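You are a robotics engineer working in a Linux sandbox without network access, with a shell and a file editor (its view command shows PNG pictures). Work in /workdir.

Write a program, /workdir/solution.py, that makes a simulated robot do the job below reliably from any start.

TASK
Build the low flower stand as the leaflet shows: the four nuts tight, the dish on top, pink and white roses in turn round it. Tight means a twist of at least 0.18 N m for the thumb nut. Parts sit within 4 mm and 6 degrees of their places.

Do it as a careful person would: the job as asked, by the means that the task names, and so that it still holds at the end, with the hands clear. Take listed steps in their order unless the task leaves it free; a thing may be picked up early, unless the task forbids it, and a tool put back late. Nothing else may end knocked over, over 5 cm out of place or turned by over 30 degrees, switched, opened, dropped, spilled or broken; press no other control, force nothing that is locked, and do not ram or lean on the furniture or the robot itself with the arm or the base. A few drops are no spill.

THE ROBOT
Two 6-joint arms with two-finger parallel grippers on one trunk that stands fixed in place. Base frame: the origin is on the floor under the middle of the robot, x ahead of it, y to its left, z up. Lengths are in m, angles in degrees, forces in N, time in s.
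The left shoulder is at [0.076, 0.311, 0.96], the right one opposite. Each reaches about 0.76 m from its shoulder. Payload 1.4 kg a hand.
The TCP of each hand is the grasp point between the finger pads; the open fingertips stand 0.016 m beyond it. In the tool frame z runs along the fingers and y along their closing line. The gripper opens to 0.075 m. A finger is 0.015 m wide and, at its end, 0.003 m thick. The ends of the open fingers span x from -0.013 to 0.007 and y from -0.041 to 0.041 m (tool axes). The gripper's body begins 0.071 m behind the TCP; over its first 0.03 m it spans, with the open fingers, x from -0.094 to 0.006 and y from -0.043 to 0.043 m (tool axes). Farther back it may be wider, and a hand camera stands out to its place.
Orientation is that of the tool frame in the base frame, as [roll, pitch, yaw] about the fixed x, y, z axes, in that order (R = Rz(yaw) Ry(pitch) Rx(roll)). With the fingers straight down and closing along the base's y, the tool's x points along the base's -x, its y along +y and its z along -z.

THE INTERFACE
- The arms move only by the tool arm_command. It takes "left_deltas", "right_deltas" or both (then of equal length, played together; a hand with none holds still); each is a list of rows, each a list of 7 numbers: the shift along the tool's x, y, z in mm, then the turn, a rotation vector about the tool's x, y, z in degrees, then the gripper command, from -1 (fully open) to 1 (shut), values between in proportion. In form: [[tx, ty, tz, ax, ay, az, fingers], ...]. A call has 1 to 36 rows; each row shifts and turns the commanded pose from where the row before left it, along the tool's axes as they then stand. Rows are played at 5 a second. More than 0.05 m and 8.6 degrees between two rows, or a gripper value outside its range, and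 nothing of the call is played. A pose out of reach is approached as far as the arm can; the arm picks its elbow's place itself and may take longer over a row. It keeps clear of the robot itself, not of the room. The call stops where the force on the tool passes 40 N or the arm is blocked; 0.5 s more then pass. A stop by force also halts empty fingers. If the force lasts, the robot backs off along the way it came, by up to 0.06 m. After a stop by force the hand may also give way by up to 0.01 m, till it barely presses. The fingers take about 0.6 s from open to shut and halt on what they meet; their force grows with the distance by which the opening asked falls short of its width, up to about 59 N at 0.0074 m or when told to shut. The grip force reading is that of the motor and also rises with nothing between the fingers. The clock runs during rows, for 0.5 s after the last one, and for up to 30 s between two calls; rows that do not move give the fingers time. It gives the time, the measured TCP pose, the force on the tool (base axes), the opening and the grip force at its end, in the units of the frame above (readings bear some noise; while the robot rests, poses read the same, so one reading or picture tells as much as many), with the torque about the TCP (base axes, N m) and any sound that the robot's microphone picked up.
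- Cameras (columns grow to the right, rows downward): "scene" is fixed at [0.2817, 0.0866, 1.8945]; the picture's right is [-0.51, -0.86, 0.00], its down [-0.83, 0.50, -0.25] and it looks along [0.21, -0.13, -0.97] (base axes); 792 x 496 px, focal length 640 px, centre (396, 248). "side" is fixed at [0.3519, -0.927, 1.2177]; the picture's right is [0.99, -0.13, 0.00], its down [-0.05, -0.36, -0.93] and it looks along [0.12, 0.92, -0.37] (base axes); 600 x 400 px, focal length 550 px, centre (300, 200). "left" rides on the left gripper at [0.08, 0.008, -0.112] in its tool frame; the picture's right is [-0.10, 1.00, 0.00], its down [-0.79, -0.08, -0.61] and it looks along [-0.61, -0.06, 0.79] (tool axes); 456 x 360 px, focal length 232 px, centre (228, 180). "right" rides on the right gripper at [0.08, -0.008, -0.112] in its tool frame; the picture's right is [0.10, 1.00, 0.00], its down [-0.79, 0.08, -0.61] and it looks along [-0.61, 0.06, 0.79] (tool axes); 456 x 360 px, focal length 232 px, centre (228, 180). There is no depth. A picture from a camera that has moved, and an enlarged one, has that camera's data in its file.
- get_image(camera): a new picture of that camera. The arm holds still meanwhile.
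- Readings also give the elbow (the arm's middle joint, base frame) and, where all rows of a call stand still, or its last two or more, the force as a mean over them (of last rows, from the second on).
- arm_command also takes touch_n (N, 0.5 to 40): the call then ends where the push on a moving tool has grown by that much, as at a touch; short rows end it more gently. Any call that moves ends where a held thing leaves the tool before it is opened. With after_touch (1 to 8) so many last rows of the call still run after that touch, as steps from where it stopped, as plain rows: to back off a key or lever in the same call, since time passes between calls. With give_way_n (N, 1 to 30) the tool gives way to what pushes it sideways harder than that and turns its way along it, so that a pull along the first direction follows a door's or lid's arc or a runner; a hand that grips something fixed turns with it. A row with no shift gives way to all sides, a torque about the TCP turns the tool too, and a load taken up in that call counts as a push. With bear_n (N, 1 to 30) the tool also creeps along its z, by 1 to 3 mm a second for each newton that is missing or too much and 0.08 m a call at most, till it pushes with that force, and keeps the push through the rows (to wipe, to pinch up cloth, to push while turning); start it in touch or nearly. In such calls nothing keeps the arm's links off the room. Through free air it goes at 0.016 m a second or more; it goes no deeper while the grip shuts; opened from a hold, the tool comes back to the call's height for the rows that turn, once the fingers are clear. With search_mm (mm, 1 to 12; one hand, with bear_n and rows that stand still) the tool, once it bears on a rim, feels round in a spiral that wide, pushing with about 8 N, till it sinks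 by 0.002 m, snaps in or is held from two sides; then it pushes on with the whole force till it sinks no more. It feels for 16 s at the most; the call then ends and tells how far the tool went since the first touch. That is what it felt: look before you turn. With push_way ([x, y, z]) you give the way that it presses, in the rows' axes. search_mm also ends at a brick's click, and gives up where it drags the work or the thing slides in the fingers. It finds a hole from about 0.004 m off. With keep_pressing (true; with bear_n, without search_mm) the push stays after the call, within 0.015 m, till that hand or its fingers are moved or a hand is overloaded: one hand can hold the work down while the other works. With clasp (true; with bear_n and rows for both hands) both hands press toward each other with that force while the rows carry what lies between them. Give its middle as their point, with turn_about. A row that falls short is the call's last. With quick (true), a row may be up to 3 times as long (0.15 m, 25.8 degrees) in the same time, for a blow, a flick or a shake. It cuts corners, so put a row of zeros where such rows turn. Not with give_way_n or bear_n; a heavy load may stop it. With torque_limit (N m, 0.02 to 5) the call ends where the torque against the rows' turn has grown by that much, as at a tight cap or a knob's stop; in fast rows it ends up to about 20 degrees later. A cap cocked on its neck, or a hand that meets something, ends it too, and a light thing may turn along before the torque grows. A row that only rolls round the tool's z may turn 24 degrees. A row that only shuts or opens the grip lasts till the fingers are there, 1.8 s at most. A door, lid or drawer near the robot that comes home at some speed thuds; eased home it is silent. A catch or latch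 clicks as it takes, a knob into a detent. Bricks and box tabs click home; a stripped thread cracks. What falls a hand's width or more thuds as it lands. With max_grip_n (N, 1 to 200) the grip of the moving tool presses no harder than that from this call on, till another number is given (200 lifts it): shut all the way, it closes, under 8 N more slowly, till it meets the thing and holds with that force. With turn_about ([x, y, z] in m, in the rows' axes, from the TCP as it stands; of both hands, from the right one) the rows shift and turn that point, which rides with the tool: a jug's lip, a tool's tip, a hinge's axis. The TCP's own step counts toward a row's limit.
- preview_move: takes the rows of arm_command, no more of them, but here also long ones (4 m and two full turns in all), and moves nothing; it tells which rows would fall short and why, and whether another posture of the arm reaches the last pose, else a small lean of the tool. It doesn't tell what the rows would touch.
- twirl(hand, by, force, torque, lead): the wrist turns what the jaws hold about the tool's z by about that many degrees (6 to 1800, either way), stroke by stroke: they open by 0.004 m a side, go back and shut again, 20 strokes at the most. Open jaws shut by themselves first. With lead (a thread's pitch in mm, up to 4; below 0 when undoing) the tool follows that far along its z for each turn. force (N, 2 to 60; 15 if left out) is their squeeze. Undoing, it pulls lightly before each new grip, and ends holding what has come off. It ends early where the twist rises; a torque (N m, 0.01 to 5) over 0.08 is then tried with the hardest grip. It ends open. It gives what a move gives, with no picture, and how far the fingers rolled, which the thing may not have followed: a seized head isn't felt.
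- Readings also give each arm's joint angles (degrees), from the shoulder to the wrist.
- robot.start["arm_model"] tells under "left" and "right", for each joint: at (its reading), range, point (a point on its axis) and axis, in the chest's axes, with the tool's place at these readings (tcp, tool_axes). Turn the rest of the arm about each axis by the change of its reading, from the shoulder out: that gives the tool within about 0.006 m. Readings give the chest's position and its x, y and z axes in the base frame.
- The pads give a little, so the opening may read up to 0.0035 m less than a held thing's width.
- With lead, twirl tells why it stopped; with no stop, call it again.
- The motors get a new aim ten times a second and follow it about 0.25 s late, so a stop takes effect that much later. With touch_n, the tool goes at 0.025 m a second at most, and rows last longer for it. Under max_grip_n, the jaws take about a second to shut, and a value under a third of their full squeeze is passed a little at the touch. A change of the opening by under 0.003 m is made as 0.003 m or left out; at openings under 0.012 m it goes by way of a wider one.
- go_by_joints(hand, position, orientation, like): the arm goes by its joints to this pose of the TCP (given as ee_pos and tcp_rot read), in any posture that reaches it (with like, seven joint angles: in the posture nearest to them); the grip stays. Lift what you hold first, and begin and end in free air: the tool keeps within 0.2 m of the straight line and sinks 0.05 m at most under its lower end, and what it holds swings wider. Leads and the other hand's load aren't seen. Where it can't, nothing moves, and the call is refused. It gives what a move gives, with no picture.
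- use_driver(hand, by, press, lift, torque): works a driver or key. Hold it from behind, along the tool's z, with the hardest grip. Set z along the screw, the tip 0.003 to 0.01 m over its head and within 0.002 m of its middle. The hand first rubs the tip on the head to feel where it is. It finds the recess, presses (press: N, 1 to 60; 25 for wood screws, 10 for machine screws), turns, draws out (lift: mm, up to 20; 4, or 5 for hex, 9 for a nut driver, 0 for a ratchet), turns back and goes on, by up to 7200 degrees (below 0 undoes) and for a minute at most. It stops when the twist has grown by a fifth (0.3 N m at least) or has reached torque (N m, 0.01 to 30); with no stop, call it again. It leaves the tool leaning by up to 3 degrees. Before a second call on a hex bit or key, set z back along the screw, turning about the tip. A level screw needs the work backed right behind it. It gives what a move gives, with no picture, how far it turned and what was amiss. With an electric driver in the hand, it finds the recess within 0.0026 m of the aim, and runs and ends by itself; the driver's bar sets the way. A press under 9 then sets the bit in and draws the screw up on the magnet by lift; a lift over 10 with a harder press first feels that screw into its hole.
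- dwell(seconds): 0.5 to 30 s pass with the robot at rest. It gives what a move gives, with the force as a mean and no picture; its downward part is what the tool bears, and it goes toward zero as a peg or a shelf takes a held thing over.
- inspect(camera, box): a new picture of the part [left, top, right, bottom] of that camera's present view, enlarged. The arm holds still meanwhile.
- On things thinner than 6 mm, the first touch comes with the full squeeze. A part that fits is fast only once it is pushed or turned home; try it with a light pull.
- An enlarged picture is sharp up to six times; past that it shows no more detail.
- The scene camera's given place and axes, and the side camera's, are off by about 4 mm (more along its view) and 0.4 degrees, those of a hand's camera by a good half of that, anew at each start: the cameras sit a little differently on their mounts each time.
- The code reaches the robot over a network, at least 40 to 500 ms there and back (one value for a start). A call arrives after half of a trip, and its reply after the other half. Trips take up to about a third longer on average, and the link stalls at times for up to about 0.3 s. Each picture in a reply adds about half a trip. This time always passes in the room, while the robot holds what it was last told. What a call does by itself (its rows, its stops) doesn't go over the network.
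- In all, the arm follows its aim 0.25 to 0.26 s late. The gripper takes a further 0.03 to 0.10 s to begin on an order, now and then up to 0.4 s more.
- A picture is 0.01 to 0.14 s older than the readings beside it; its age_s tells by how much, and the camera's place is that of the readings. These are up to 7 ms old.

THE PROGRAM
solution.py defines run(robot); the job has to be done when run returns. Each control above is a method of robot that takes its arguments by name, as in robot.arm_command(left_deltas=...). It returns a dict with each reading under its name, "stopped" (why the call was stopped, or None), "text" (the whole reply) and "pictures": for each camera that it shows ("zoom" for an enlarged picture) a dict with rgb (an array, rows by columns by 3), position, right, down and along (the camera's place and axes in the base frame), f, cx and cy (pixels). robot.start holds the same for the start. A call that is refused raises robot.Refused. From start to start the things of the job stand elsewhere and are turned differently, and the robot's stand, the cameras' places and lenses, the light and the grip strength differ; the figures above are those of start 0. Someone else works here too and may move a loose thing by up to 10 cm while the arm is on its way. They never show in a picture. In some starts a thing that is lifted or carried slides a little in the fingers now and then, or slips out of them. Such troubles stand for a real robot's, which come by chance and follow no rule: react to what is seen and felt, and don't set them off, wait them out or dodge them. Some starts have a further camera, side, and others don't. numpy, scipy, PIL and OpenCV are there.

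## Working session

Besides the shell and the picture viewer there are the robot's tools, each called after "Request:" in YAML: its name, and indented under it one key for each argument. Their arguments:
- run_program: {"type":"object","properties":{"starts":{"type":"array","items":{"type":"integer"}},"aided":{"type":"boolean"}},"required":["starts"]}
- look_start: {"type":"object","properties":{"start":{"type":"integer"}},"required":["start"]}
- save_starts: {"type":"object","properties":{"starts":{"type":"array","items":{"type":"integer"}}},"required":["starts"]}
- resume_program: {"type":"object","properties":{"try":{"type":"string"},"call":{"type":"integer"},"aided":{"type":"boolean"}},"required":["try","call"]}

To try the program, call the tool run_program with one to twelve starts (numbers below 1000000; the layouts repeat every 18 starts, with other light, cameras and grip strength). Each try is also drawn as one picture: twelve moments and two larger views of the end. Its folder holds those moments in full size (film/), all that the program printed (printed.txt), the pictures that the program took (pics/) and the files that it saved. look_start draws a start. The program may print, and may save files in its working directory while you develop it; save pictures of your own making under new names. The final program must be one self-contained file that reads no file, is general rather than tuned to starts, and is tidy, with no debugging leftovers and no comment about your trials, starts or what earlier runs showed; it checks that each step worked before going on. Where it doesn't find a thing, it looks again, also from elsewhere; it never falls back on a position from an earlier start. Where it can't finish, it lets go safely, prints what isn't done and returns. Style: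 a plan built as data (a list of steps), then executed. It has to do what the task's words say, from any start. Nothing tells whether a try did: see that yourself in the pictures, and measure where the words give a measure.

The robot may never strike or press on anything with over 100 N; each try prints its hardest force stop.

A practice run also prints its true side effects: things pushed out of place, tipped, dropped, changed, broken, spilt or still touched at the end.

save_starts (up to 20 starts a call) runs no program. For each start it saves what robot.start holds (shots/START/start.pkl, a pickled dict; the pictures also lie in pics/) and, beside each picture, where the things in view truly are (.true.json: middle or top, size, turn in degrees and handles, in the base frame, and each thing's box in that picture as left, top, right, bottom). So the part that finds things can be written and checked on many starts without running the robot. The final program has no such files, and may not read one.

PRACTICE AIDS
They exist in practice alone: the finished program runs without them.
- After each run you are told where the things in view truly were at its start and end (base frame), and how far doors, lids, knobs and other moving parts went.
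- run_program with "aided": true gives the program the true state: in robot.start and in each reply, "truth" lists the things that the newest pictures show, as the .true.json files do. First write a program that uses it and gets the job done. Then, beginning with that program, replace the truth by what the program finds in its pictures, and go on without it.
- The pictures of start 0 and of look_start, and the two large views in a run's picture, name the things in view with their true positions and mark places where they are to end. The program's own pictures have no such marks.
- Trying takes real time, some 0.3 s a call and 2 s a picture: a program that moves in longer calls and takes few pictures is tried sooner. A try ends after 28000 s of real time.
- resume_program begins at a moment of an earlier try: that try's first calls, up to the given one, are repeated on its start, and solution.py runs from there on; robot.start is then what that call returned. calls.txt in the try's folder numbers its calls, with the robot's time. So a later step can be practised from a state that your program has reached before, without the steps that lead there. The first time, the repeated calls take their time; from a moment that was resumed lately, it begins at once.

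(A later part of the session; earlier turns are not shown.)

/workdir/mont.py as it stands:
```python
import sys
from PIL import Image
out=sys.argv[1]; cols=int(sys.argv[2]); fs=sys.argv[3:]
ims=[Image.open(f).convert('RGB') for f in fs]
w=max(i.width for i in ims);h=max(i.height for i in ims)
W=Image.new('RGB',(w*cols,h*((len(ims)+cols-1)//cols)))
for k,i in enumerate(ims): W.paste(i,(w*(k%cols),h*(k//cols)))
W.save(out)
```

```bash
cd /workdir; cat dev/parts.py dev/find.py dev/dbg.py dev/e10.py dev/e9.py dev/off.py
```

```text
# ---------------------------------------------------------------- the kit, in mm

def turned_part(profile, shape=None, outline=True):
    return (shape or Shape()).lathe(np.array(profile) * MM, outline=outline)


def block(half_x, half_y, height):
    return Shape().box(0, 0, half_x * MM, half_y * MM, 0, height * MM)


TABLE = 0.74
SOCKETS = [np.array([a * 66, b * 66, 0]) * MM for a, b in CORNERS]
HOLES = [58 * MM * heading((22.5 + 45 * k) * DEG) for k in range(8)]
POST_SLOTS = [np.array([x, 0, 8]) * MM for x in (-81, -27, 27, 81)]
ROSE_SLOTS = [np.array([x, y, 8]) * MM for x in (-90, -30, 30, 90) for y in (-30, 30)]
SOCKET_TOP, SOCKET_FLOOR, SHOULDER, STUD_TIP = 40 * MM, 4 * MM, 170 * MM, 184 * MM
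PLATE_TOP, BOSS_TOP, FOAM, STEM_DEPTH = 3 * MM, 23 * MM, 58 * MM, 26 * MM
THREAD, PITCH = 6 * MM, 1 * MM
TIGHT = 0.33  # N m as the motors read it: the 0.18 that is asked for, and a margin for their friction


def base_shape():
    shape = block(82.5, 82.5, 20)
    for x, y, _ in SOCKETS:
        shape.box(x, y, 11 * MM, 11 * MM, 20 * MM, SOCKET_TOP).square(x, y, SOCKET_TOP, 6.15 * MM, 6.15 * MM)
    return shape


def plate_shape():
    shape = turned_part([(18, 3), (18, 18.5), (14.7, 23)], block(80, 80, 3))
    shape.ring(0, 0, PLATE_TOP, 18 * MM).ring(0, 0, BOSS_TOP, 14.7 * MM)
    for x, y, _ in SOCKETS:
        shape.ring(x, y, PLATE_TOP, 3.75 * MM)
    return shape


def dish_shape():
    shape = Shape()
    for profile in ([(33.8, 0), (33.8, 21)], [(62, 22), (68.7, 28), (79.1, 58)], [(12, 58), (12, 80.7)],
                    [(14.8, 80.7), (17.8, 88.5)]):
        turned_part(profile, shape)
    turned_part([(17.8, 88.5), (20, 95), (10, 104)], shape, outline=False)
    for radius, z in ((33.8, 0), (79.2, 58.7), (75.7, 58.7), (12, 58), (14.8, 80.7)):
        shape.ring(0, 0, z * MM, radius * MM)
    for x, y, _ in HOLES:
        shape.ring(x, y, FOAM, 4 * MM)
    return shape


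def rose_shape():
    shape = turned_part([(14.6, 36.6), (16.3, 43)], turned_part([(3.3, 0.5), (3.3, 36.6)]))
    turned_part([(16.3, 43), (19, 49), (10, 57)], shape, outline=False)
    return shape.ring(0, 0, 0, 2.7 * MM).ring(0, 0, 36.6 * MM, 14.6 * MM)


def nut_shape():
    shape = turned_part([(12.4, 0), (12.4, 13.3), (10.9, 16.8), (6.4, 20.6), (2, 22)])
    return shape.ring(0, 0, 0, 12.4 * MM).ring(0, 0, 13.3 * MM, 12.4 * MM)


def post_shape():
    shape = Shape().box(0, 0, 6 * MM, 6 * MM, 1 * MM, SHOULDER)
    shape.square(0, 0, 0, 5 * MM, 5 * MM)
    return turned_part([(2.9, 170), (2.9, 180), (0.8, 184)], shape)


def leaflet_shape():
    shape = Shape()
    left, right = (np.array([(0, y, 0), (102, y, 280), (204, y, 0)]) * MM for y in (207, -207))
    shape.lines += [(left[0], right[0]), (left[0], left[1]), (right[0], right[1]), (left[1], right[1])]
    return shape.lump(np.vstack([left, right]))


SHAPES = {"base": base_shape(), "plate": plate_shape(), "dish": dish_shape(), "rose": rose_shape(), "nut": nut_shape(),
          "post": post_shape(), "post rack": block(110, 30, 41), "rose rack": block(115.5, 52.7, 28),
          "leaflet": leaflet_shape()}


@functools.lru_cache(maxsize=None)
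def gripper_shape(opening):
    """The fingers, their carriers and the housing in the tool frame, at an opening in whole mm."""
    shape = Shape()
    for side in (1, -1):
        def corners(*rows):
            return [np.array([x, side * (opening / 2 + y), z]) * MM for x, y, z in rows]
        tip = corners((6.2, 0, 15), (-5.7, 0, 15), (6.2, 2.9, 15), (-5.7, 2.9, 15))
        knee = corners((-27.5, 0, -14), (5.9, 7.8, -11.4), (6, 0, -14), (-27.5, 5, -14))
        root = corners((5.8, 26, -54.5), (6, 0, -55), (-80, 0, -55), (-80, 22, -55))
        shape.lump(tip + knee).lump(knee + root)
        shape.lines += [(tip[0], tip[1]), (tip[1], knee[0]), (tip[2], knee[1]), (knee[1], root[0]), (tip[0], tip[2])]
    for half, near, far in ((max(opening / 2 + 28, 45), -55, -71), (45, -71, -101)):
        shape.lump(np.array(list(itertools.product((-94, 7), (-half, half), (near, far)))) * MM)
    return shape


# ---------------------------------------------------------------- spotting things by their colours

GRID = np.stack(np.meshgrid(np.arange(0.05, 1.0, 0.003), np.arange(-0.75, 0.8, 0.003), indexing="ij"), -1)


def ramp(x, low, high):
    return np.clip((x - low) / (high - low), 0, 1)


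def tints(rgb):
    """How much each place of a view from above looks like each tint."""
    r, g, b = np.moveaxis(rgb, -1, 0)
    bright = np.maximum((r + g + b) / 3, 1)
    ground = cv2.morphologyEx(cv2.GaussianBlur(bright, (0, 0), 2), cv2.MORPH_OPEN, np.ones((61, 61)))
    light, warm = ramp(bright / ground, 1.3, 1.7), ramp((r - b) / bright, 0.16, 0.34)
    dark = (1 - light) * (1 - warm)
    return {"dark": dark * ramp(ground, 170, 140), "any": 1 - dark, "gold": 0.4 * (1 - dark) + 0.6 * warm,
            "pale": light * (1 - ramp((r - b) / bright, 0.18, 0.3)), "green": ramp((2 * g - r - b) / bright, 0.35, 0.55),
            "bright": ramp(bright / np.percentile(bright, 25), 1.3, 1.7)}


def oblong(half_x, half_y, n):
    """Points round an oblong, n a side."""
    s = np.linspace(-1, 1, n, endpoint=False)
    one = np.ones(n)
    return np.vstack([np.column_stack(side) for side in ((s, one), (one, -s), (-s, -one), (-one, s))]) * [half_x, half_y]


def circle(radius, n):
    return np.array([radius * heading(2 * math.pi * k / n)[:2] for k in range(n)])


def patch(half_x, half_y, rim):
    inside = np.vstack([oblong(half_x - 7, half_y - 7, 7), oblong(0.6 * half_x, 0.3 * half_y, 2)])
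    return inside, oblong(half_x + rim, half_y + rim, 6)


# name: tint, level (mm), angle after which it looks the same (degrees), points of that tint, points on the table
LOOKS = {
    "dish": ("green", 58, 0, np.vstack([circle(68, 16), circle(42, 8)]), circle(90, 20)),
    "plate": ("any", 3, 90, *patch(80, 80, 8)),
    "base": ("pale", 20, 90, np.vstack([oblong(74, 40, 3), oblong(40, 74, 3)]), oblong(92, 92, 6)),
    "rose rack": ("any", 24, 180, *patch(115, 52, 15)),
    "post rack": ("gold", 32, 180, *patch(112, 31, 12)),
    "leaflet": ("bright", 0, 360, np.array([(12, y) for y in range(-190, 191, 38)]),
                np.array([(-12, y) for y in range(-200, 201, 80)] + [(x, y) for x in range(10, 41, 6) for y in (-245, 245)])),
    "nut": ("gold", 12, 0, np.vstack([circle(7, 8), circle(3, 4)]), circle(20, 12)),
}


def spot(view, name, known, where=True):
    """Scores and poses at which a thing may stand on the table, in what the known bodies leave in sight."""
    tint, level, period, inside, outside = LOOKS[name]
    points = np.dstack([GRID, np.full(GRID.shape[:2], TABLE + level * MM)])
    maps = tints(view.colours(view.project(points)))
    coarse = points[::2, ::2]
    seen = view.shows(coarse.reshape(-1, 3), known).reshape(coarse.shape[:2]).astype(np.uint8)
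    seen = cv2.erode(cv2.resize(seen, GRID.shape[1::-1], interpolation=cv2.INTER_NEAREST), np.ones((3, 3))) > 0
    layers = [(np.pad(np.where(seen, maps[t], unseen), 90).astype(np.float32), offsets)
              for t, unseen, offsets in ((tint, 0.2, inside), ("dark", 0.7, outside))]
    yaws = np.arange(-period / 2, period / 2 + 0.1, 4) * DEG
    scores = np.full((len(yaws), *seen.shape), -1, np.float32)
    for score, yaw in zip(scores, yaws):
        for layer, offsets in layers:
            cells = np.round(offsets @ rot(UP * yaw)[:2, :2].T / 3).astype(int) + 90
            score += sum(layer[i:i + len(score), j:j + score.shape[1]] for i, j in cells) / len(cells)
        score[:] = cv2.GaussianBlur(score, (0, 0), 1.0)
    best, found = np.where(where, scores.max(0), -1), []
    while len(found) < 4 and best.max() > max([0.45] + [score - 0.3 for score, _ in found]):
        i, j = np.unravel_index(np.argmax(best), best.shape)
        found.append((float(best[i, j]), upright((*GRID[i, j], TABLE), yaws[np.argmax(scores[:, i, j])])))
        best[norm(GRID - GRID[i, j]) < 0.8 * np.median(norm(outside)) * MM] = -1
    return found
def overlay(view, targets, bodies, scale=1, flip=False):
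    im = cv2.resize(view.rgb.astype(np.uint8), None, fx=scale, fy=scale, interpolation=cv2.INTER_CUBIC)[:, :, ::-1].copy()
    for b in targets:
        P, W = view.outline(b, bodies)
        if not len(P): continue
        px, n, _, _ = view.trace(b, P, W)
        off, sure = view.find_edges(px, n, 1.0)
        for u, o, s in zip(px, off, sure):
            c = (255, 0, 0) if abs(o) < 1 and s > .2 else (255, 0, 255)
            cv2.circle(im, tuple(int(v) for v in ((u + .5) * scale - .5) * 16), 16, c, -1, cv2.LINE_AA, 4)
    return im[::-1, ::-1] if flip else im
def montage(ims, cols, name):
    h = max(i.shape[0] for i in ims); w = max(i.shape[1] for i in ims)
    W = np.zeros((h * ((len(ims) + cols - 1) // cols), w * cols, 3), np.uint8)
    for k, i in enumerate(ims): W[h * (k // cols):h * (k // cols) + i.shape[0], w * (k % cols):w * (k % cols) + i.shape[1]] = i
    cv2.imwrite(name, W)
import pickle, time
np.set_printoptions(precision=2, suppress=True, linewidth=220)
U = np.array([MM] * 3 + [DEG] * 3)
_log = []; _n = [0]; CALLS = [0]; CLOCK = [0]
def WALL(): LOG('wall', time.strftime('%H:%M:%S'), time.process_time())
def LOG(*a):
    if not _log: _log.append(open('log.txt', 'w'))
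    print('[%d %.0f]' % (CALLS[0], CLOCK[0]), *a, file=_log[0], flush=True)
def SHOW(name, views, targets, bodies=None):
    _n[0] += 1
    if not SHOWING[0]: return
    ims = [overlay(v, targets, targets if bodies is None else bodies, 2 if v.size[0] < 500 else 1, v.size[0] < 500) for v in views]
    montage(ims, min(len(ims), 2 if len(ims) < 5 else 3), 'd%03d_%s.jpg' % (_n[0], name))
class Counted:
    def __init__(s, r): s._r = r; s.start = r.start; s.Refused = r.Refused
    def __getattr__(s, k):
        if k.startswith('_'): raise AttributeError(k)
        def f(**kw):
            CALLS[0] += 1
            r = getattr(s._r, k)(**kw)
            if k in ('inspect', 'get_image'): TAPE.append({n: dict(p, rgb=cv2.imencode('.png', np.asarray(p['rgb']))[1]) for n, p in r['pictures'].items()})
            CLOCK[0] = r.get('clock', CLOCK[0])
            extra = {a: b for a, b in r.items() if not a.startswith(('left_', 'right_', 'chest', 'clock', 'text', 'pictures', 'stopped', 'truth')) and 'allow a turn' not in a and 'times; it' not in a and a != 'taken' and a != 'stops so far'}
            if r.get('stops so far', 0) != STOPS[0] and 'clock' in r: STOPS[0] = r.get('stops so far', 0); LOG('  text', k, r['text'][:300])
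            if r.get('stopped') or extra: LOG('  !!', k, r.get('stopped'), extra)
            return r
        return f
KEEP = []; STOPS = [0]; SHOWING = [1]
def keep(name, view, room):
    KEEP.append(dict(name=name, rgb=view.rgb.astype(np.uint8), f=view.f, cx=view.centre[0] + .5, cy=view.centre[1] + .5, cam=view.camera.T, things=[(t.name, t.T) for t in room.things], hands=[(a.hand.T, a.opening) for a in room.arms]))
    pickle.dump(KEEP, open('keep.pkl', 'wb'))
    cv2.imwrite('k%03d_%s.png' % (len(KEEP), name), view.rgb.astype(np.uint8)[::-1, ::-1, ::-1] if view.size[0] < 500 else view.rgb.astype(np.uint8)[:, :, ::-1])
import io
OWN = ('Builder', 'Work', 'Room', 'Arm', 'Body', 'View', 'Chain', 'Shape', 'Counted')
class _P(pickle.Pickler):
    def persistent_id(s, o):
        if type(o).__name__ in ('Counted', 'Fake'): return 'ROBOT'
        if type(o).__name__ == 'Shape':
            for n, sh in SHAPES.items():
                if sh is o: return 'shape:' + n
        return o.__name__ if isinstance(o, type) and o.__name__ in OWN else None
    def reducer_override(s, o):
        if type(o).__name__ in OWN:
            d = {k: v for k, v in o.__dict__.items() if k not in ('views', 'reply', 'surface')}
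            if type(o).__name__ == 'View': d.update(rgb=None, smooth=None, maps=None)
            return (object.__new__, (type(o),), d)
        return NotImplemented
def dumps(o):
    f = io.BytesIO(); _P(f).dump(o); return f.getvalue()
def loads(b, robot):
    class Un(pickle.Unpickler):
        def persistent_load(s, n): return robot if n == 'ROBOT' else SHAPES[n[6:]] if n.startswith('shape:') else globals()[n]
    return Un(io.BytesIO(b)).load()
def checkpoint(w, note=''):
    open('ck%d.pkl' % CALLS[0], 'wb').write(dumps(w)); LOG('CHECKPOINT', note)
def restore(robot, run, call):
    import glob
    CALLS[0] = call
    return loads(open(glob.glob('/workdir/runs/%s*/ck%d.pkl' % (run, call))[0], 'rb').read(), robot)
TAPE = []
def taped(f):
    def g(*a, **k):
        state = dumps((a, k)); TAPE.clear()
        try: return f(*a, **k)
        finally: pickle.dump((f.__name__, state, list(TAPE)), open('lk%d.pkl' % CALLS[0], 'wb'))
    return g
Room.look = taped(Room.look)
def begin(robot):
    w=Builder(Room(robot));room=w.room
    for a in room.arms: room.park(a); room.find_fingers(a)
    room.survey()
    for a in room.arms: room.calibrate(a)
    return w
class Work: pass
def upgrade(w):
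    room=w.room
    for a in room.arms: a.rows=[];a.bodies=[a.hand,a.links]
    for r in room.named('rose'):
        if r.tint is None: r.tint='pink' if sum(o.p[0]<r.p[0] for o in room.named('rose') if norm(o.p-r.p)<.065 and abs(o.p[0]-r.p[0])>.04) else 'white'
    return Builder(room)
MATCH=[]
class Stop(Exception): pass
def go(w,steps):
    for name,*step in steps:
        checkpoint(w,name);t=CLOCK[0]
        try: w.do(*step);LOG('DONE',name,round(CLOCK[0]-t))
        except (Trouble,Stop) as e:
            LOG('FAILED',name,e);print('FAILED',name,e);checkpoint(w,'failed');return
    for a in w.room.arms: w.room.park(a)
    checkpoint(w,'end');WALL()
def run(robot):
    robot=Counted(robot);WALL()
    w=Builder(Room(robot));w.prepare()
    go(w,w.plan())
def run(robot):
    robot=Counted(robot);w=upgrade(restore(robot,'021_start0',163));room=w.room;WALL()
    room.tabletop=ConvexHull(np.vstack([apply(t.T, t.shape.surface)[:, :2] for t in room.marks()])).equations
    room.sort_roses()
    p=w.plan()
    go(w,[p[5],p[9],p[10],p[13],p[17]])
"""offline helpers: exec(open('/workdir/dev/off.py').read())"""
import runpy,os,json,glob,sys
os.chdir('/tmp')
exec(compile(open('/workdir/solution.py').read(),'/workdir/solution.py','exec'))
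def start(s): return pickle.load(open('/workdir/shots/%d/start.pkl'%s,'rb'))
class Fake:
    class Refused(Exception): pass
    def __init__(s,st):
        s.start=st;s.t=0;s.op={a:.075 for a in('left','right')};s.width=0;s.rows=0
        s.T={a:pose(Rotation.from_euler('xyz',st[a+'_tcp_rot'],degrees=True).as_matrix(),st[a+'_ee_pos']) for a in('left','right')}
    def reply(s):
        r=dict(clock=s.t,stopped=None,text='',pictures={})
        for a,T in s.T.items(): r.update({a+'_ee_pos':T[:3,3].copy(),a+'_tcp_rot':Rotation.from_matrix(T[:3,:3]).as_euler('xyz',degrees=True),a+'_opening':s.op[a],a+'_contact_force':[0,0,0],a+'_ft_torque':[0,0,0],a+'_gripper_force':0})
        return r
    def arm_command(s,**k):
        for a in s.T:
            for r in k.get(a+'_deltas',[]):
                r=np.array(r);m=3 if k.get("quick") else 1;assert norm(r[:3])<=50*m and norm(r[3:6])<=8.6*m and abs(r[6])<=1
                s.T[a]=s.T[a]@pose(rot(r[3:6]*DEG),r[:3]*MM);s.t+=.2;s.op[a]=max((1-r[6])/2*.075,s.width)
        s.t+=.8;return s.reply()
    def go_by_joints(s,hand,position,orientation):
        s.T[hand]=pose(Rotation.from_euler('xyz',orientation,degrees=True).as_matrix(),position);s.t+=1;return s.reply()
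    def dwell(s,seconds): s.t+=seconds;return s.reply()
    def get_image(s,camera): return dict(pictures=s.start['pictures'])
class Tape:
    def __init__(s,t): s.t=list(t)
    def inspect(s,**k): return dict(pictures={n:dict(p,rgb=cv2.imdecode(p['rgb'],1)) for n,p in s.t.pop(0).items()})
    get_image=inspect
def untape(run,call):
    name,state,tape=pickle.load(open(glob.glob('/workdir/runs/%s*/lk%d.pkl'%(run,call))[0],'rb'))
    a,k=loads(state,Tape(tape));return name,a,k
def layout(s):
    """a Work on a perfect, blind robot, with the things of saved start s"""
    fake=Fake(start(s));w=Builder(Room(fake));room=w.room;f='/tmp/lay%d.pkl'%s
    if not os.path.exists(f):
        v=room.view(room.scene);tr=json.load(open(glob.glob('/workdir/shots/%d/pics/*scene.true.json'%s)[0]))
        tr=tr if isinstance(tr,list) else next(x for x in tr.values() if isinstance(x,list))
        get=lambda n:np.array([t['centre'] for t in tr if n in t['name']]);turn=lambda n:next(t['yaw'] for t in tr if n in t['name'])*DEG
        def put(n,p,yaw): t=room.add(n);t.T=upright((p[0],p[1],TABLE),yaw);return t
        put('dish',get('dish')[0],turn('dish')+math.pi/2);put('plate',get('plate')[0],turn('plate'));put('post rack',get('post').mean(0),turn('post')+math.pi/2);put('rose rack',get('rose').mean(0),turn('rose'))
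        for p in get('nut'): put('nut',p,0)
        b=room.add('base')
        if not room.find(b,v,norm(GRID-[.55,.02])<.07): b.T=upright((.54,0,TABLE));print('base guessed',s)
        while len(room.named('nut'))<4:
            n=room.add('nut')
            if not room.find(n,v): n.T=upright((.3+.06*(len(room.named('nut'))-3),.42,TABLE));print('nut guessed',s)
        if not room.find(room.add('leaflet'),v,(norm(GRID)>norm(b.p[:2]))&(norm(GRID-b.p[:2])<.45)): room.things.pop();print('no leaflet',s)
        pickle.dump([(t.name,t.T) for t in room.things if not t.holder],open(f,'wb'));room.things=[]
    for n,T in pickle.load(open(f,'rb')): room.add(n).T=T
    for i,r in enumerate(room.named('rose')): r.tint='pink' if sum(o.p[0]<r.p[0] for o in room.named('rose') if norm(o.p-r.p)<.065 and abs((inv(r.T)@o.T)[1,3])>.04) else 'white'
    room.tabletop=ConvexHull(np.vstack([apply(t.T, t.shape.surface)[:, :2] for t in room.marks()])).equations
    return w,fake
def blind():
    def look(self,arms,points=None,free=None):
        r=getattr(self.robot,"_r",self.robot);r.t+=.7*len(arms);return {(None,t):(200,200) for t in self.things}
    Room.look=look;Room.find_fingers=lambda s,a:True
    Handling.sits=lambda s,p,g:True
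    Arm.bear=lambda s,steps,point,dither=1,**k:s.play([s.solve(shifted(T,UP*f[2]*.0005))+s.offset(s.q) for T,f in steps],**k)
    take=Handling.take
    def tk(self,arm,part,g): getattr(self.room.robot,"_r",self.room.robot).width=(GRIPS[part.name].width-.5)*MM;take(self,arm,part,g)
    Handling.take=tk
    tg=Builder.tighten
    Builder.tighten=lambda s,a,p:tg(s,a,p[:4]) or True
    Builder.nut_height=lambda s,a,n,p:n.p[2]-p[2,3]
    Room.review=lambda s:None
```

```bash
cd /workdir/runs; for s in 22 27 29 30 31 34; do echo "=== $s"; grep -E "DONE|TROUBLE|FAILED|!!" 026_start$s/log.txt | cut -c1-170; done
```

```text
=== 22
[53 100] DONE a post 61
[80 142] DONE a post 41
[108 186] DONE a post 44
[135 233] DONE a post 48
[168 292] DONE the plate 59
[272 569] DONE a nut 276
[377 818] DONE a nut 249
[466 1037] DONE a nut 219
[564 1267]   !! arm_command stopped in row 1 (left hand): the held thing left the tool; the commanded pose is now the measured one {}
[571 1276]   !! arm_command stopped in row 1 (left hand): the held thing left the tool; the commanded pose is now the measured one {}
[577 1284]   !! arm_command stopped in row 1 (left hand): the held thing left the tool; the commanded pose is now the measured one {}
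[592 1303]   !! arm_command stopped in row 1 (left hand): the held thing left the tool; the commanded pose is now the measured one {}
[607 1322] DONE a nut 284
[649 1398] DONE the dish 76
[654 1420] TROUBLE the rose is not where it was
[698 1522] DONE a pink rose 124
[702 1530] TROUBLE the rose is not where it was
[710 1551] TROUBLE the rose is not where it was
[717 1564] TROUBLE the rose is not where it was
[724 1577] FAILED a pink rose the rose is not where it was
=== 27
[53 103] DONE a post 60
[79 156] DONE a post 52
[104 196] DONE a post 41
[136 261] DONE a post 65
[163 307] DONE the plate 46
[269 538] DONE a nut 231
[379 802] DONE a nut 265
[436 977]   !! arm_command stopped in row 8 (left hand): the held thing left the tool; the commanded pose is now the measured one {}
[454 996]   !! arm_command stopped in row 1 (left hand): the held thing left the tool; the commanded pose is now the measured one {}
[467 1013]   !! arm_command stopped in row 1 (left hand): the held thing left the tool; the commanded pose is now the measured one {}
[479 1027] DONE a nut 225
[588 1287] DONE a nut 260
[622 1352] DONE the dish 64
[626 1370] TROUBLE the rose is not where it was
[663 1458] DONE a pink rose 106
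[667 1466] TROUBLE the rose is not where it was
[675 1487] TROUBLE the rose is not where it was
[682 1501] TROUBLE the rose is not where it was
[689 1515] FAILED a pink rose the rose is not where it was
=== 29
[54 112] DONE a post 65
[79 154] DONE a post 42
[118 221] DONE a post 67
[145 273] DONE a post 52
[176 328] DONE the plate 55
[279 601] DONE a nut 273
[412 875] DONE a nut 274
[419 886]   !! arm_command stopped in row 4 (left hand): the force on the tool passed its limit at 40 N (the readings are from after the stop); the commanded pose is now 
[420 887]   !! arm_command stopped in row 3 (left hand): the force on the tool passed its limit at 40 N (the readings are from after the stop); the commanded pose is now 
[421 889]   !! arm_command stopped in row 4 (left hand): the force on the tool passed its limit at 40 N (the readings are from after the stop); the commanded pose is now 
[519 1126] DONE a nut 250
[588 1317] DONE a nut 192
[634 1407] DONE the dish 90
[666 1510] DONE a pink rose 103
[747 1664] TROUBLE the rose does not go onto its place
[757 1696] TROUBLE the rose is not seen in the fingers
[766 1728] TROUBLE the rose is not seen in the fingers
[775 1763] FAILED a pink rose the rose is not seen in the fingers
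=== 30
[53 92] DONE a post 57
[78 130] DONE a post 38
[105 172] DONE a post 42
[130 213] DONE a post 42
[134 222] TROUBLE the plate is not where it was
[170 294] DONE the plate 80
[282 572] DONE a nut 278
[404 826] DONE a nut 254
[525 1049] TROUBLE the nut does not go onto its place
[560 1126]   !! arm_command None {'left hand out of reach, approached as far as the arm can': "row 1 (row 1: the arm can't take that pose from this posture; short by 0.01
[632 1313] DONE a nut 487
[744 1567] DONE a nut 254
[772 1615] DONE the dish 48
[810 1720] DONE a pink rose 106
[814 1729] TROUBLE the rose is not where it was
[822 1748] TROUBLE the rose is not where it was
[829 1761] TROUBLE the rose is not where it was
[836 1774] FAILED a pink rose the rose is not where it was
=== 31
[55 100] DONE a post 61
[94 184] DONE a post 84
[122 236] DONE a post 52
[166 335] DONE a post 99
[199 397] DONE the plate 62
[203 406]   !! arm_command None {'left hand out of reach, approached as far as the arm can': "row 18 (row 18: the arm would meet the robot's body; short by 0.018 m and 1.
[205 408]   !! arm_command None {'left hand out of reach, approached as far as the arm can': "row 1 (row 1: the arm would meet the robot's body; short by 0.008 m and 1.0 
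[207 410]   !! arm_command None {'left hand out of reach, approached as far as the arm can': "row 1 (row 1: the arm would meet the robot's body; short by 0.012 m and 1.0 
[209 412]   !! arm_command None {'left hand out of reach, approached as far as the arm can': "row 1 (row 1: the arm would meet the robot's body; short by 0.014 m and 1.0 
[209 412] TROUBLE the left arm finds no clear way
[318 667] DONE a nut 270
[485 989] DONE a nut 322
[567 1196] DONE a nut 207
[571 1205] TROUBLE the nut is not where it was
[692 1493]   !! arm_command stopped in row 1 (left hand): the held thing left the tool; the commanded pose is now the measured one {}
[711 1518] DONE a nut 323
[754 1601] DONE the dish 83
[787 1701] DONE a pink rose 100
[791 1709] TROUBLE the rose is not where it was
[799 1731] TROUBLE the rose is not where it was
[806 1745] TROUBLE the rose is not where it was
[813 1758] FAILED a pink rose the rose is not where it was
=== 34
[50 97] DONE a post 56
[80 155] DONE a post 58
[137 259] DONE a post 103
[170 320] DONE a post 62
[215 404] DONE the plate 84
[318 644] DONE a nut 240
[353 722]   !! arm_command None {'left hand out of reach, approached as far as the arm can': 'row 1 (row 1: the arm is stretched; short by 0.003 m and 1.0 degrees)'}
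[458 936] DONE a nut 292
[540 1142] DONE a nut 206
[619 1359] DONE a nut 218
[646 1410] DONE the dish 50
[650 1422] TROUBLE the rose is not where it was
[661 1456] TROUBLE the rose is not where it was
[670 1482] TROUBLE the rose is not where it was
[679 1507] FAILED a pink rose the rose is not where it was
```

```bash
cd /workdir/runs; awk '/CHECKPOINT a pink/{c++} c>=2' 026_start22/log.txt | cut -c1-220 | head -60; ls 026_start22 | grep jpg | tail -12
```

```text
[698 1522] CHECKPOINT a pink rose
[699 1522] review base 197/279 rose rack 50/50 post rack 36/41 []
[699 1522] fetch rose right 0.9262031169824584 [ 0.47 -0.33  0.75] 54.99999999999999
[700 1524] route right 0 0.04 [30.   22.13]
[702 1530] lock right 137 93 [1.74 2.29 1.36 0.08 0.08 0.17]
[702 1530] look [('rose', [(0, 0)], array([ 0.,  0., -0.,  0.,  0.,  0.]))]
[702 1530] TROUBLE the rose is not where it was
[703 1531] route right 0 0 [23.06 30.  ]
[705 1537] route left 0 0 [25.42 30.  ]
[707 1544] review base 222/308 rose rack 85/85 post rack 58/64 []
[707 1544] fetch rose right 0.9258877632587842 [ 0.47 -0.33  0.75] 54.99999999999999
[708 1546] route right 0 0 [30.   22.12]
[710 1551] lock right 138 90 [ 0.08  0.28  0.06  0.08 -0.12  0.11]
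[710 1551] look [('rose', [(0, 0)], array([0., 0., 0., 0., 0., 0.]))]
[710 1551] TROUBLE the rose is not where it was
[711 1552] route right 0 0 [21.58 30.  ]
[714 1557] review base 223/308 rose rack 85/85 post rack 58/64 []
[714 1557] fetch rose right 0.9258056312872788 [ 0.47 -0.33  0.75] 54.99999999999999
[715 1559] route right 0 0 [30.   22.11]
[717 1564] lock right 140 88 [-0.15  0.22  0.2   0.09 -0.09  0.11]
[717 1564] lock right 140 88 [-1.08  0.18  0.84  0.14 -1.78  0.65]
[717 1564] look [('rose', [(0, 0)], array([ 0.,  0.,  0.,  0.,  0., -0.]))]
[717 1564] TROUBLE the rose is not where it was
[718 1565] route right 0 0 [21.46 30.  ]
[721 1571] review base 223/308 rose rack 85/85 post rack 58/64 []
[721 1571] fetch rose right 0.9257645591861197 [ 0.47 -0.33  0.75] 54.99999999999999
[722 1572] route right 0 0 [30.   22.11]
[724 1577] lock right 141 91 [ 0.03  0.48  0.16  0.07 -0.06  0.18]
[724 1577] lock right 137 99 [1.27 0.18 0.74 0.39 0.56 0.21]
[724 1577] look [('rose', [(0, 0)], array([-0.,  0.,  0.,  0.,  0., -0.]))]
[724 1577] FAILED a pink rose the rose is not where it was
[724 1577] CHECKPOINT failed
d102_look.jpg
d103_look.jpg
d104_look.jpg
d105_look.jpg
d106_look.jpg
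d107_look.jpg
d108_look.jpg
d109_look.jpg
d110_look.jpg
d111_look.jpg
d112_look.jpg
d113_look.jpg
```

```bash
cd /workdir; python mont.py /tmp/m.jpg 2 runs/026_start22/d111_look.jpg runs/026_start22/d113_look.jpg $(ls runs/026_start34/d*look.jpg | tail -2); ls runs/026_start22/film runs/026_start22/*.png
```

```text
runs/026_start22/film.png

runs/026_start22/film:
00_0s.png
01_52s.png
02_132s.png
03_197s.png
04_294s.png
05_476s.png
06_710s.png
07_863s.png
08_1038s.png
09_1287s.png
10_1523s.png
11_1577s.png
```

View /tmp/m.jpg

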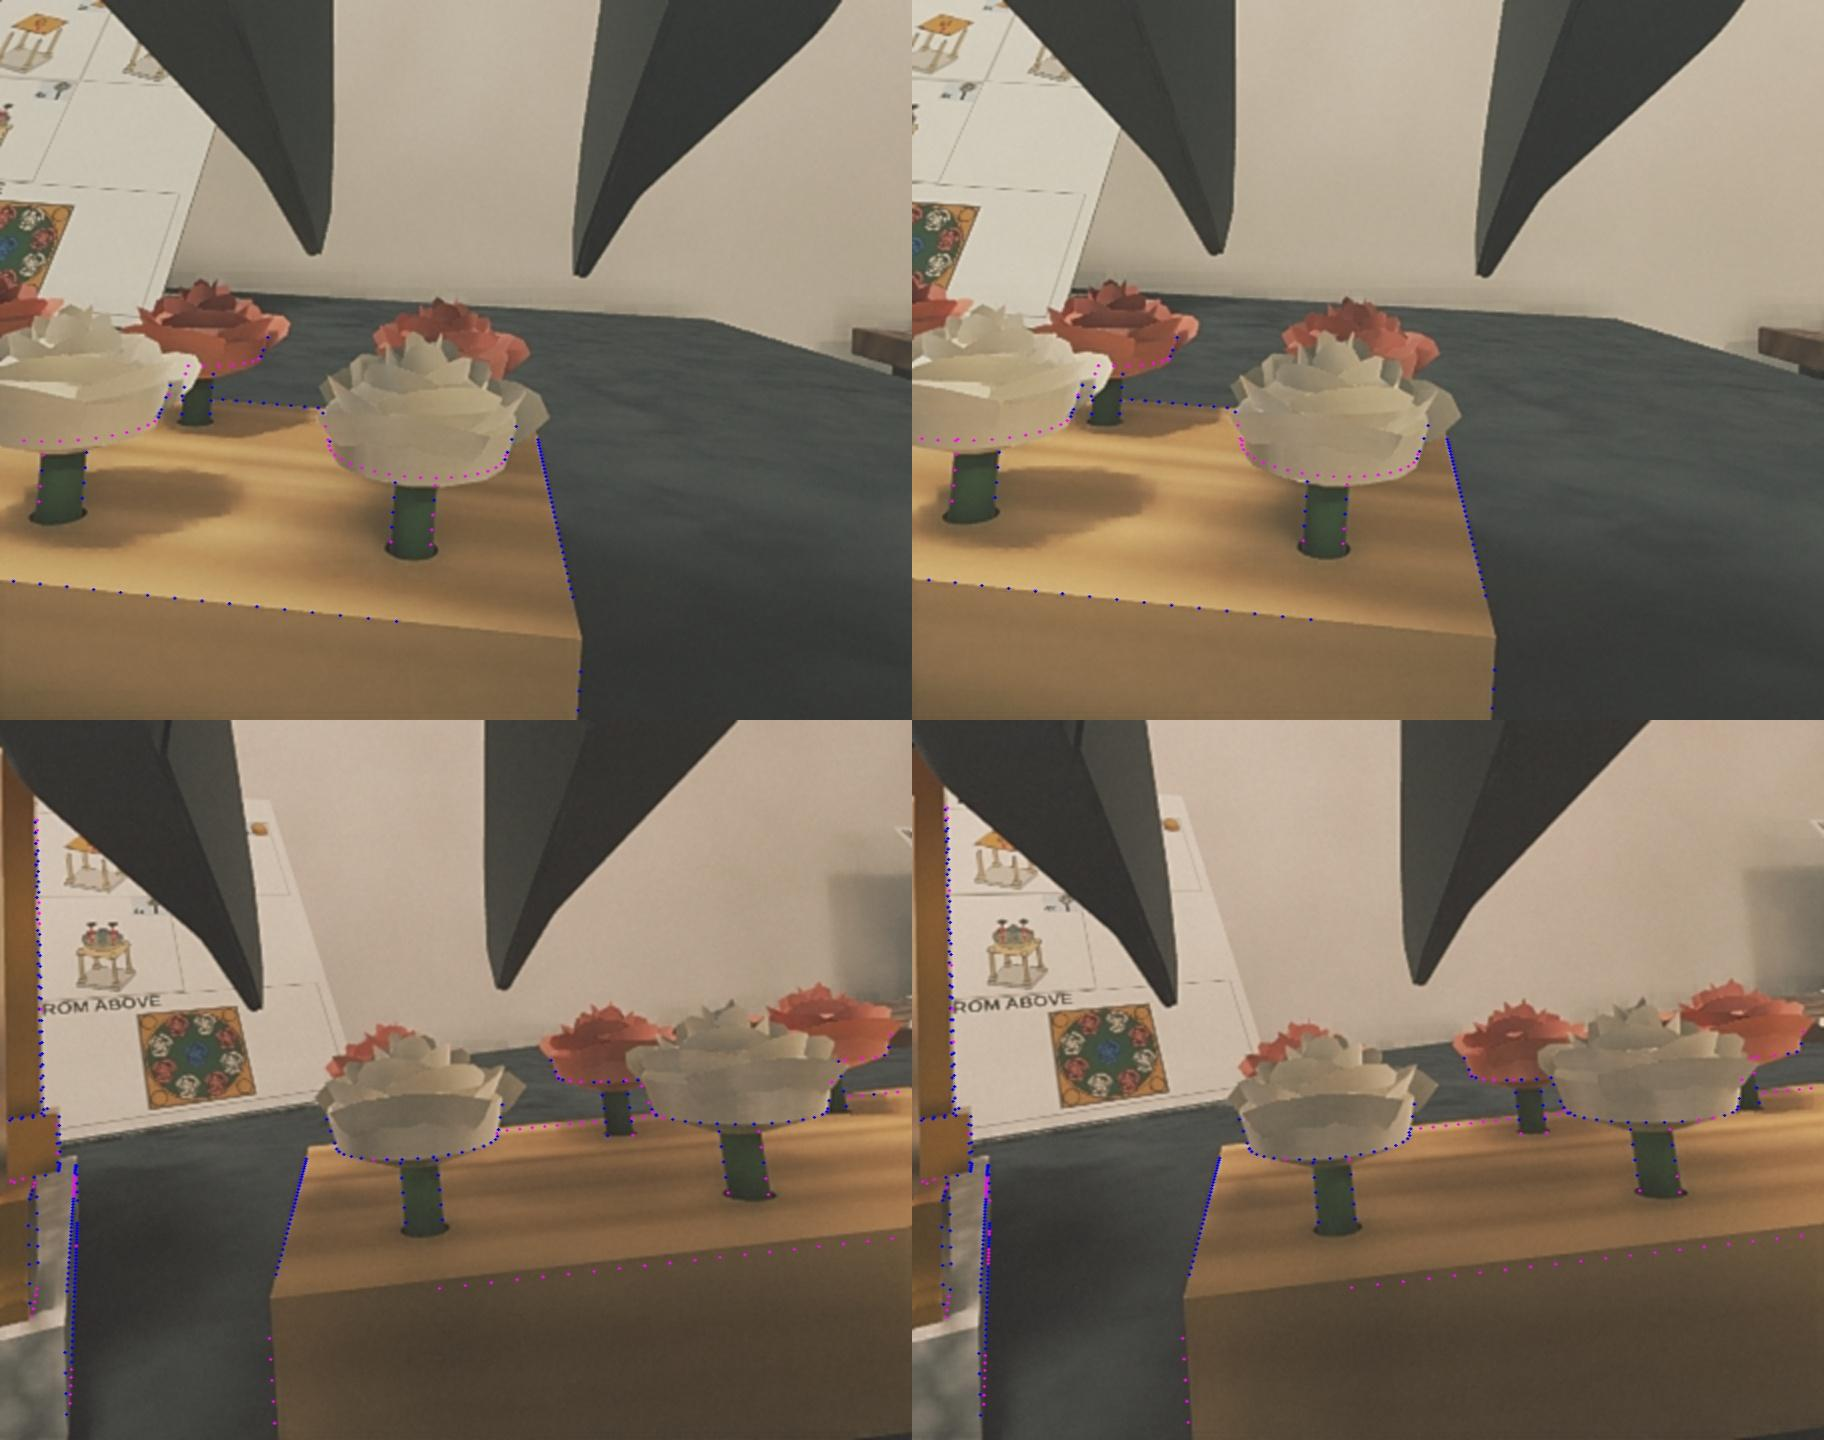

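```bash
cd /workdir/runs; awk '/CHECKPOINT a pink/{c++} c>=2' 026_start29/log.txt | grep -v -E "settle \[|lock" | cut -c1-200 | head -60; echo; sed -n '/^\[41[3-9] /,/^\[425 /p' 026_start29/log.txt | cut -c1-200 | head -30
```

```text
[666 1510] CHECKPOINT a pink rose
[667 1510] review base 199/243 rose rack 16/16 post rack 63/70 []
[667 1510] fetch rose right 0.9277249615147068 [ 0.48 -0.25  0.75] 54.99999999999999
[668 1512] route right 0 0.04 [30.   11.43]
[670 1518] look [('rose', [(17, 12)], array([-0.32, -0.15, -0.  , -0.05, -0.08,  0.  ]))]
[672 1520] look [('rose', [(18, 15)], array([-0.24,  0.24, -0.  , -0.07, -0.11, -0.  ]))]
[673 1523] settle miss [-0.76 -0.9   2.71  0.09 -0.25 -0.28] [ 0.2   0.48 -0.95  0.64  0.43 -0.11]
[674 1524] shut 0.0372 10.6 [-0.83 -1.74  2.75  0.12 -0.35 -0.28]
[675 1526] route left 0 0 [24.13 30.  ]
[677 1535] route right 0.17 0.04 [14.3  12.49]
[678 1541] watch 0.11 2.38
[678 1541] route left 0 0 [30. 30.]
[678 1541] route left 0 0 [30. 30.]
[681 1548] look [('rose', [(61, 50), (51, 32)], array([ 0.35, -1.02, -0.69, -0.98, -0.29,  0.01]))]
[683 1548] look [('dish', [(149, 125), (222, 177)], array([ 0.07, -0.31,  0.  ,  0.  ,  0.  ,  0.04]))]
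[683 1548] dish [ 0.54 -0.01  0.92] -0.4305260925956522
[689 1559] look [('rose', [(58, 46), (49, 35)], array([-0.14, -0.09,  0.06, -0.16, -0.01,  0.  ]))]
[689 1559] hover [ 0.5  -1.22  3.15  0.25 -0.17 -0.12] [ 0.06 -0.36 -0.31  0.32  0.31 -0.13]
[693 1566] look [('rose', [(57, 42), (50, 33)], array([-0.12, -0.04, -0.08,  0.03,  0.18,  0.  ]))]
[693 1566] hover [ 0.82 -0.68 -1.82 -0.1  -0.13 -0.12] [-0.04 -0.24 -0.27  0.17  0.31 -0.11]
[694 1570] sunk [11.38  5.25 20.47  2.41 -2.88 -0.76]
[697 1572] look [('rose', [(46, 22), (41, 16)], array([-1.58,  1.49, -0.3 ,  1.11, -0.49,  0.  ]))]
[703 1582] look [('rose', [(58, 32), (45, 8)], array([-0.73,  0.34,  0.1 ,  1.18,  0.29,  0.  ]))]
[703 1582] hover [ 0.39 -0.59 -0.32 -1.38 -0.24 -0.03] [ 0.12 -0.2  -0.06 -0.08  0.27 -0.13]
[707 1590] look [('rose', [(57, 34), (44, 14)], array([ 0.14,  0.13,  0.23,  0.17, -0.1 ,  0.  ]))]
[707 1590] hover [ 0.56 -0.56  0.37 -0.18  0.15 -0.01] [ 0.07  0.05 -0.45  0.34  0.36 -0.12]
[708 1595] sunk [ 8.59  2.35 13.57  1.49 -2.44 -0.39]
[711 1597] look [('rose', [(37, 9), (29, 2)], array([-1.11,  0.72,  0.33,  0.26, -0.22,  0.  ]))]
[717 1608] look [('rose', [(52, 14), (45, 12)], array([-0.38,  0.8 , -2.69, -0.69, -0.62,  0.  ]))]
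[717 1608] hover [ 1.08 -1.11  5.1   0.73  0.43 -0.05] [ 0.13  0.12 -0.64  0.32  0.3  -0.11]
[720 1612] look [('rose', [(59, 16), (51, 16)], array([ 0.05,  0.84, -0.12, -0.44, -0.53,  0.  ]))]
[720 1612] hover [ 1.92 -2.61  0.44  0.54  0.44 -0.01] [ 0.08  0.14 -0.68  0.27  0.36 -0.12]
[724 1620] look [('rose', [(59, 19), (52, 17)], array([ 0.24,  0.18, -0.06,  0.11,  0.01, -0.  ]))]
[724 1620] hover [ 0.45  0.11  2.2   0.05 -0.18 -0.18] [ 0.05  0.14 -1.05  0.41  0.39 -0.12]
[725 1625] sunk [ 3.57 -0.54  4.47  0.49 -0.85  0.03]
[728 1626] look [('rose', [(34, 11), (25, 4)], array([-0.61, -1.14, -0.15,  0.88, -0.24, -0.  ]))]
[735 1641] look [('rose', [(57, 18), (47, 16)], array([-0.95,  1.11,  0.25, -0.12, -0.67, -0.  ]))]
[735 1641] hover [ 1.15 -1.62  1.75  0.    0.66  0.01] [ 0.14  0.19 -1.06  0.6   0.34 -0.19]
[739 1648] look [('rose', [(60, 18), (47, 14)], array([-0.7 ,  0.93,  0.01,  0.53, -0.09,  0.  ]))]
[739 1648] hover [ 2.33 -3.54 -1.58 -0.78  0.26  0.01] [ 0.06  0.46 -1.2   0.64  0.32 -0.14]
[742 1652] look [('rose', [(57, 16), (47, 15)], array([ 0.27, -0.72,  0.06, -0.04,  0.03, -0.  ]))]
[742 1652] hover [ 0.13  0.74  0.42  0.28 -0.02  0.02] [ 0.03  0.43 -1.18  0.59  0.39 -0.1 ]
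[743 1657] sunk [ 2.   -0.35 -3.32 -0.21  0.07  0.11]
[746 1659] look [('rose', [(26, 5), (17, 3)], array([ 0.99,  0.63,  1.76, -0.15,  0.6 , -0.  ]))]
[747 1664] TROUBLE the rose does not go onto its place
[747 1664] route right 0.04 0 [ 8.01 30.  ]
[750 1674] route left 0 0 [30. 30.]
[752 1680] review base 287/389 rose rack 82/85 post rack 59/78 []
[752 1680] route right 0.04 0 [30.   12.48]
[754 1689] watch 0.03 2.49
[754 1689] route left 0 0 [30. 30.]
[754 1689] route left 0 0 [30. 30.]
[757 1696] look [('rose', [(61, 15), (38, 12)], array([-1.4 , -0.53, -2.77, -0.84,  0.19,  0.  ]))]
[757 1696] TROUBLE the rose is not seen in the fingers
[757 1696] route right 0.04 0 [ 7.24 30.  ]
[760 1706] route left 0 0 [30. 30.]
[762 1713] review base 289/389 rose rack 81/85 post rack 58/78 []
[762 1713] route by search right 2
[763 1721] watch -0.2 2.48
[763 1721] route left 0 0 [30. 30.]

[413 875] review dish 148/161 base 195/248 rose rack 33/33 post rack 44/48 nut 0/0 nut 0/0 []
[413 875] fetch nut left 0.672 [0.48 0.36 0.74] 50.0
[414 878] route left 0 0.04 [18.08 30.  ]
[416 883] lock left 86 63 [-0.56  1.64  0.81 -0.24 -0.15  0.02]
[416 883] look [('nut', [(43, 37)], array([ 2.29, -1.07,  0.  ,  0.  ,  0.  ,  0.  ]))]
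[418 885] lock left 81 70 [ 0.22  0.65  0.8  -0.16 -0.08  0.05]
[418 885] look [('nut', [(45, 36)], array([ 0.73, -0.2 ,  0.  ,  0.  , -0.  ,  0.  ]))]
[419 886]   text arm_command clock: 886.4
left_ee_pos: [0.465, 0.3671, 0.7687]
left_tcp_rot: [174.7, 51.8, 174.9]
left_contact_force: [-0.4, -1.0, 2.7]
left_ft_torque: [0.06, 0.05, 0.05]
left_opening: 0.0422
left_gripper_force: 0.0
left_joint angles: [-11.4, 31.1, 0.0, 141.1, -43.8, 82.3, -10.2]
left_elbow: [0.213, 0.3309, 1.18
[419 886]   !! arm_command stopped in row 4 (left hand): the force on the tool passed its limit at 40 N (the readings are from after the stop); the commanded pose is now the measured one {}
[419 886]    settle [ 9.56 -2.65  0.52  0.86 -1.43 -0.34]
[420 887]   text arm_command clock: 887.4
left_ee_pos: [0.4671, 0.3676, 0.7688]
left_tcp_rot: [174.3, 51.9, 174.6]
left_contact_force: [-1.4, -0.6, 1.6]
left_ft_torque: [0.07, 0.06, 0.01]
left_opening: 0.0422
left_gripper_force: 0.1
left_joint angles: [-11.4, 31.3, 0.0, 140.7, -43.8, 82.5, -10.3]
left_elbow: [0.214, 0.3309, 1.1
[420 887]   !! arm_command stopped in row 3 (left hand): the force on the tool passed its limit at 40 N (the readings are from after the stop); the commanded pose is now the measured one {}
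[420 887]    settle [ 7.49 -3.13  0.54  0.6  -1.32 -0.34]
[421 889]   text arm_command clock: 888.8
```

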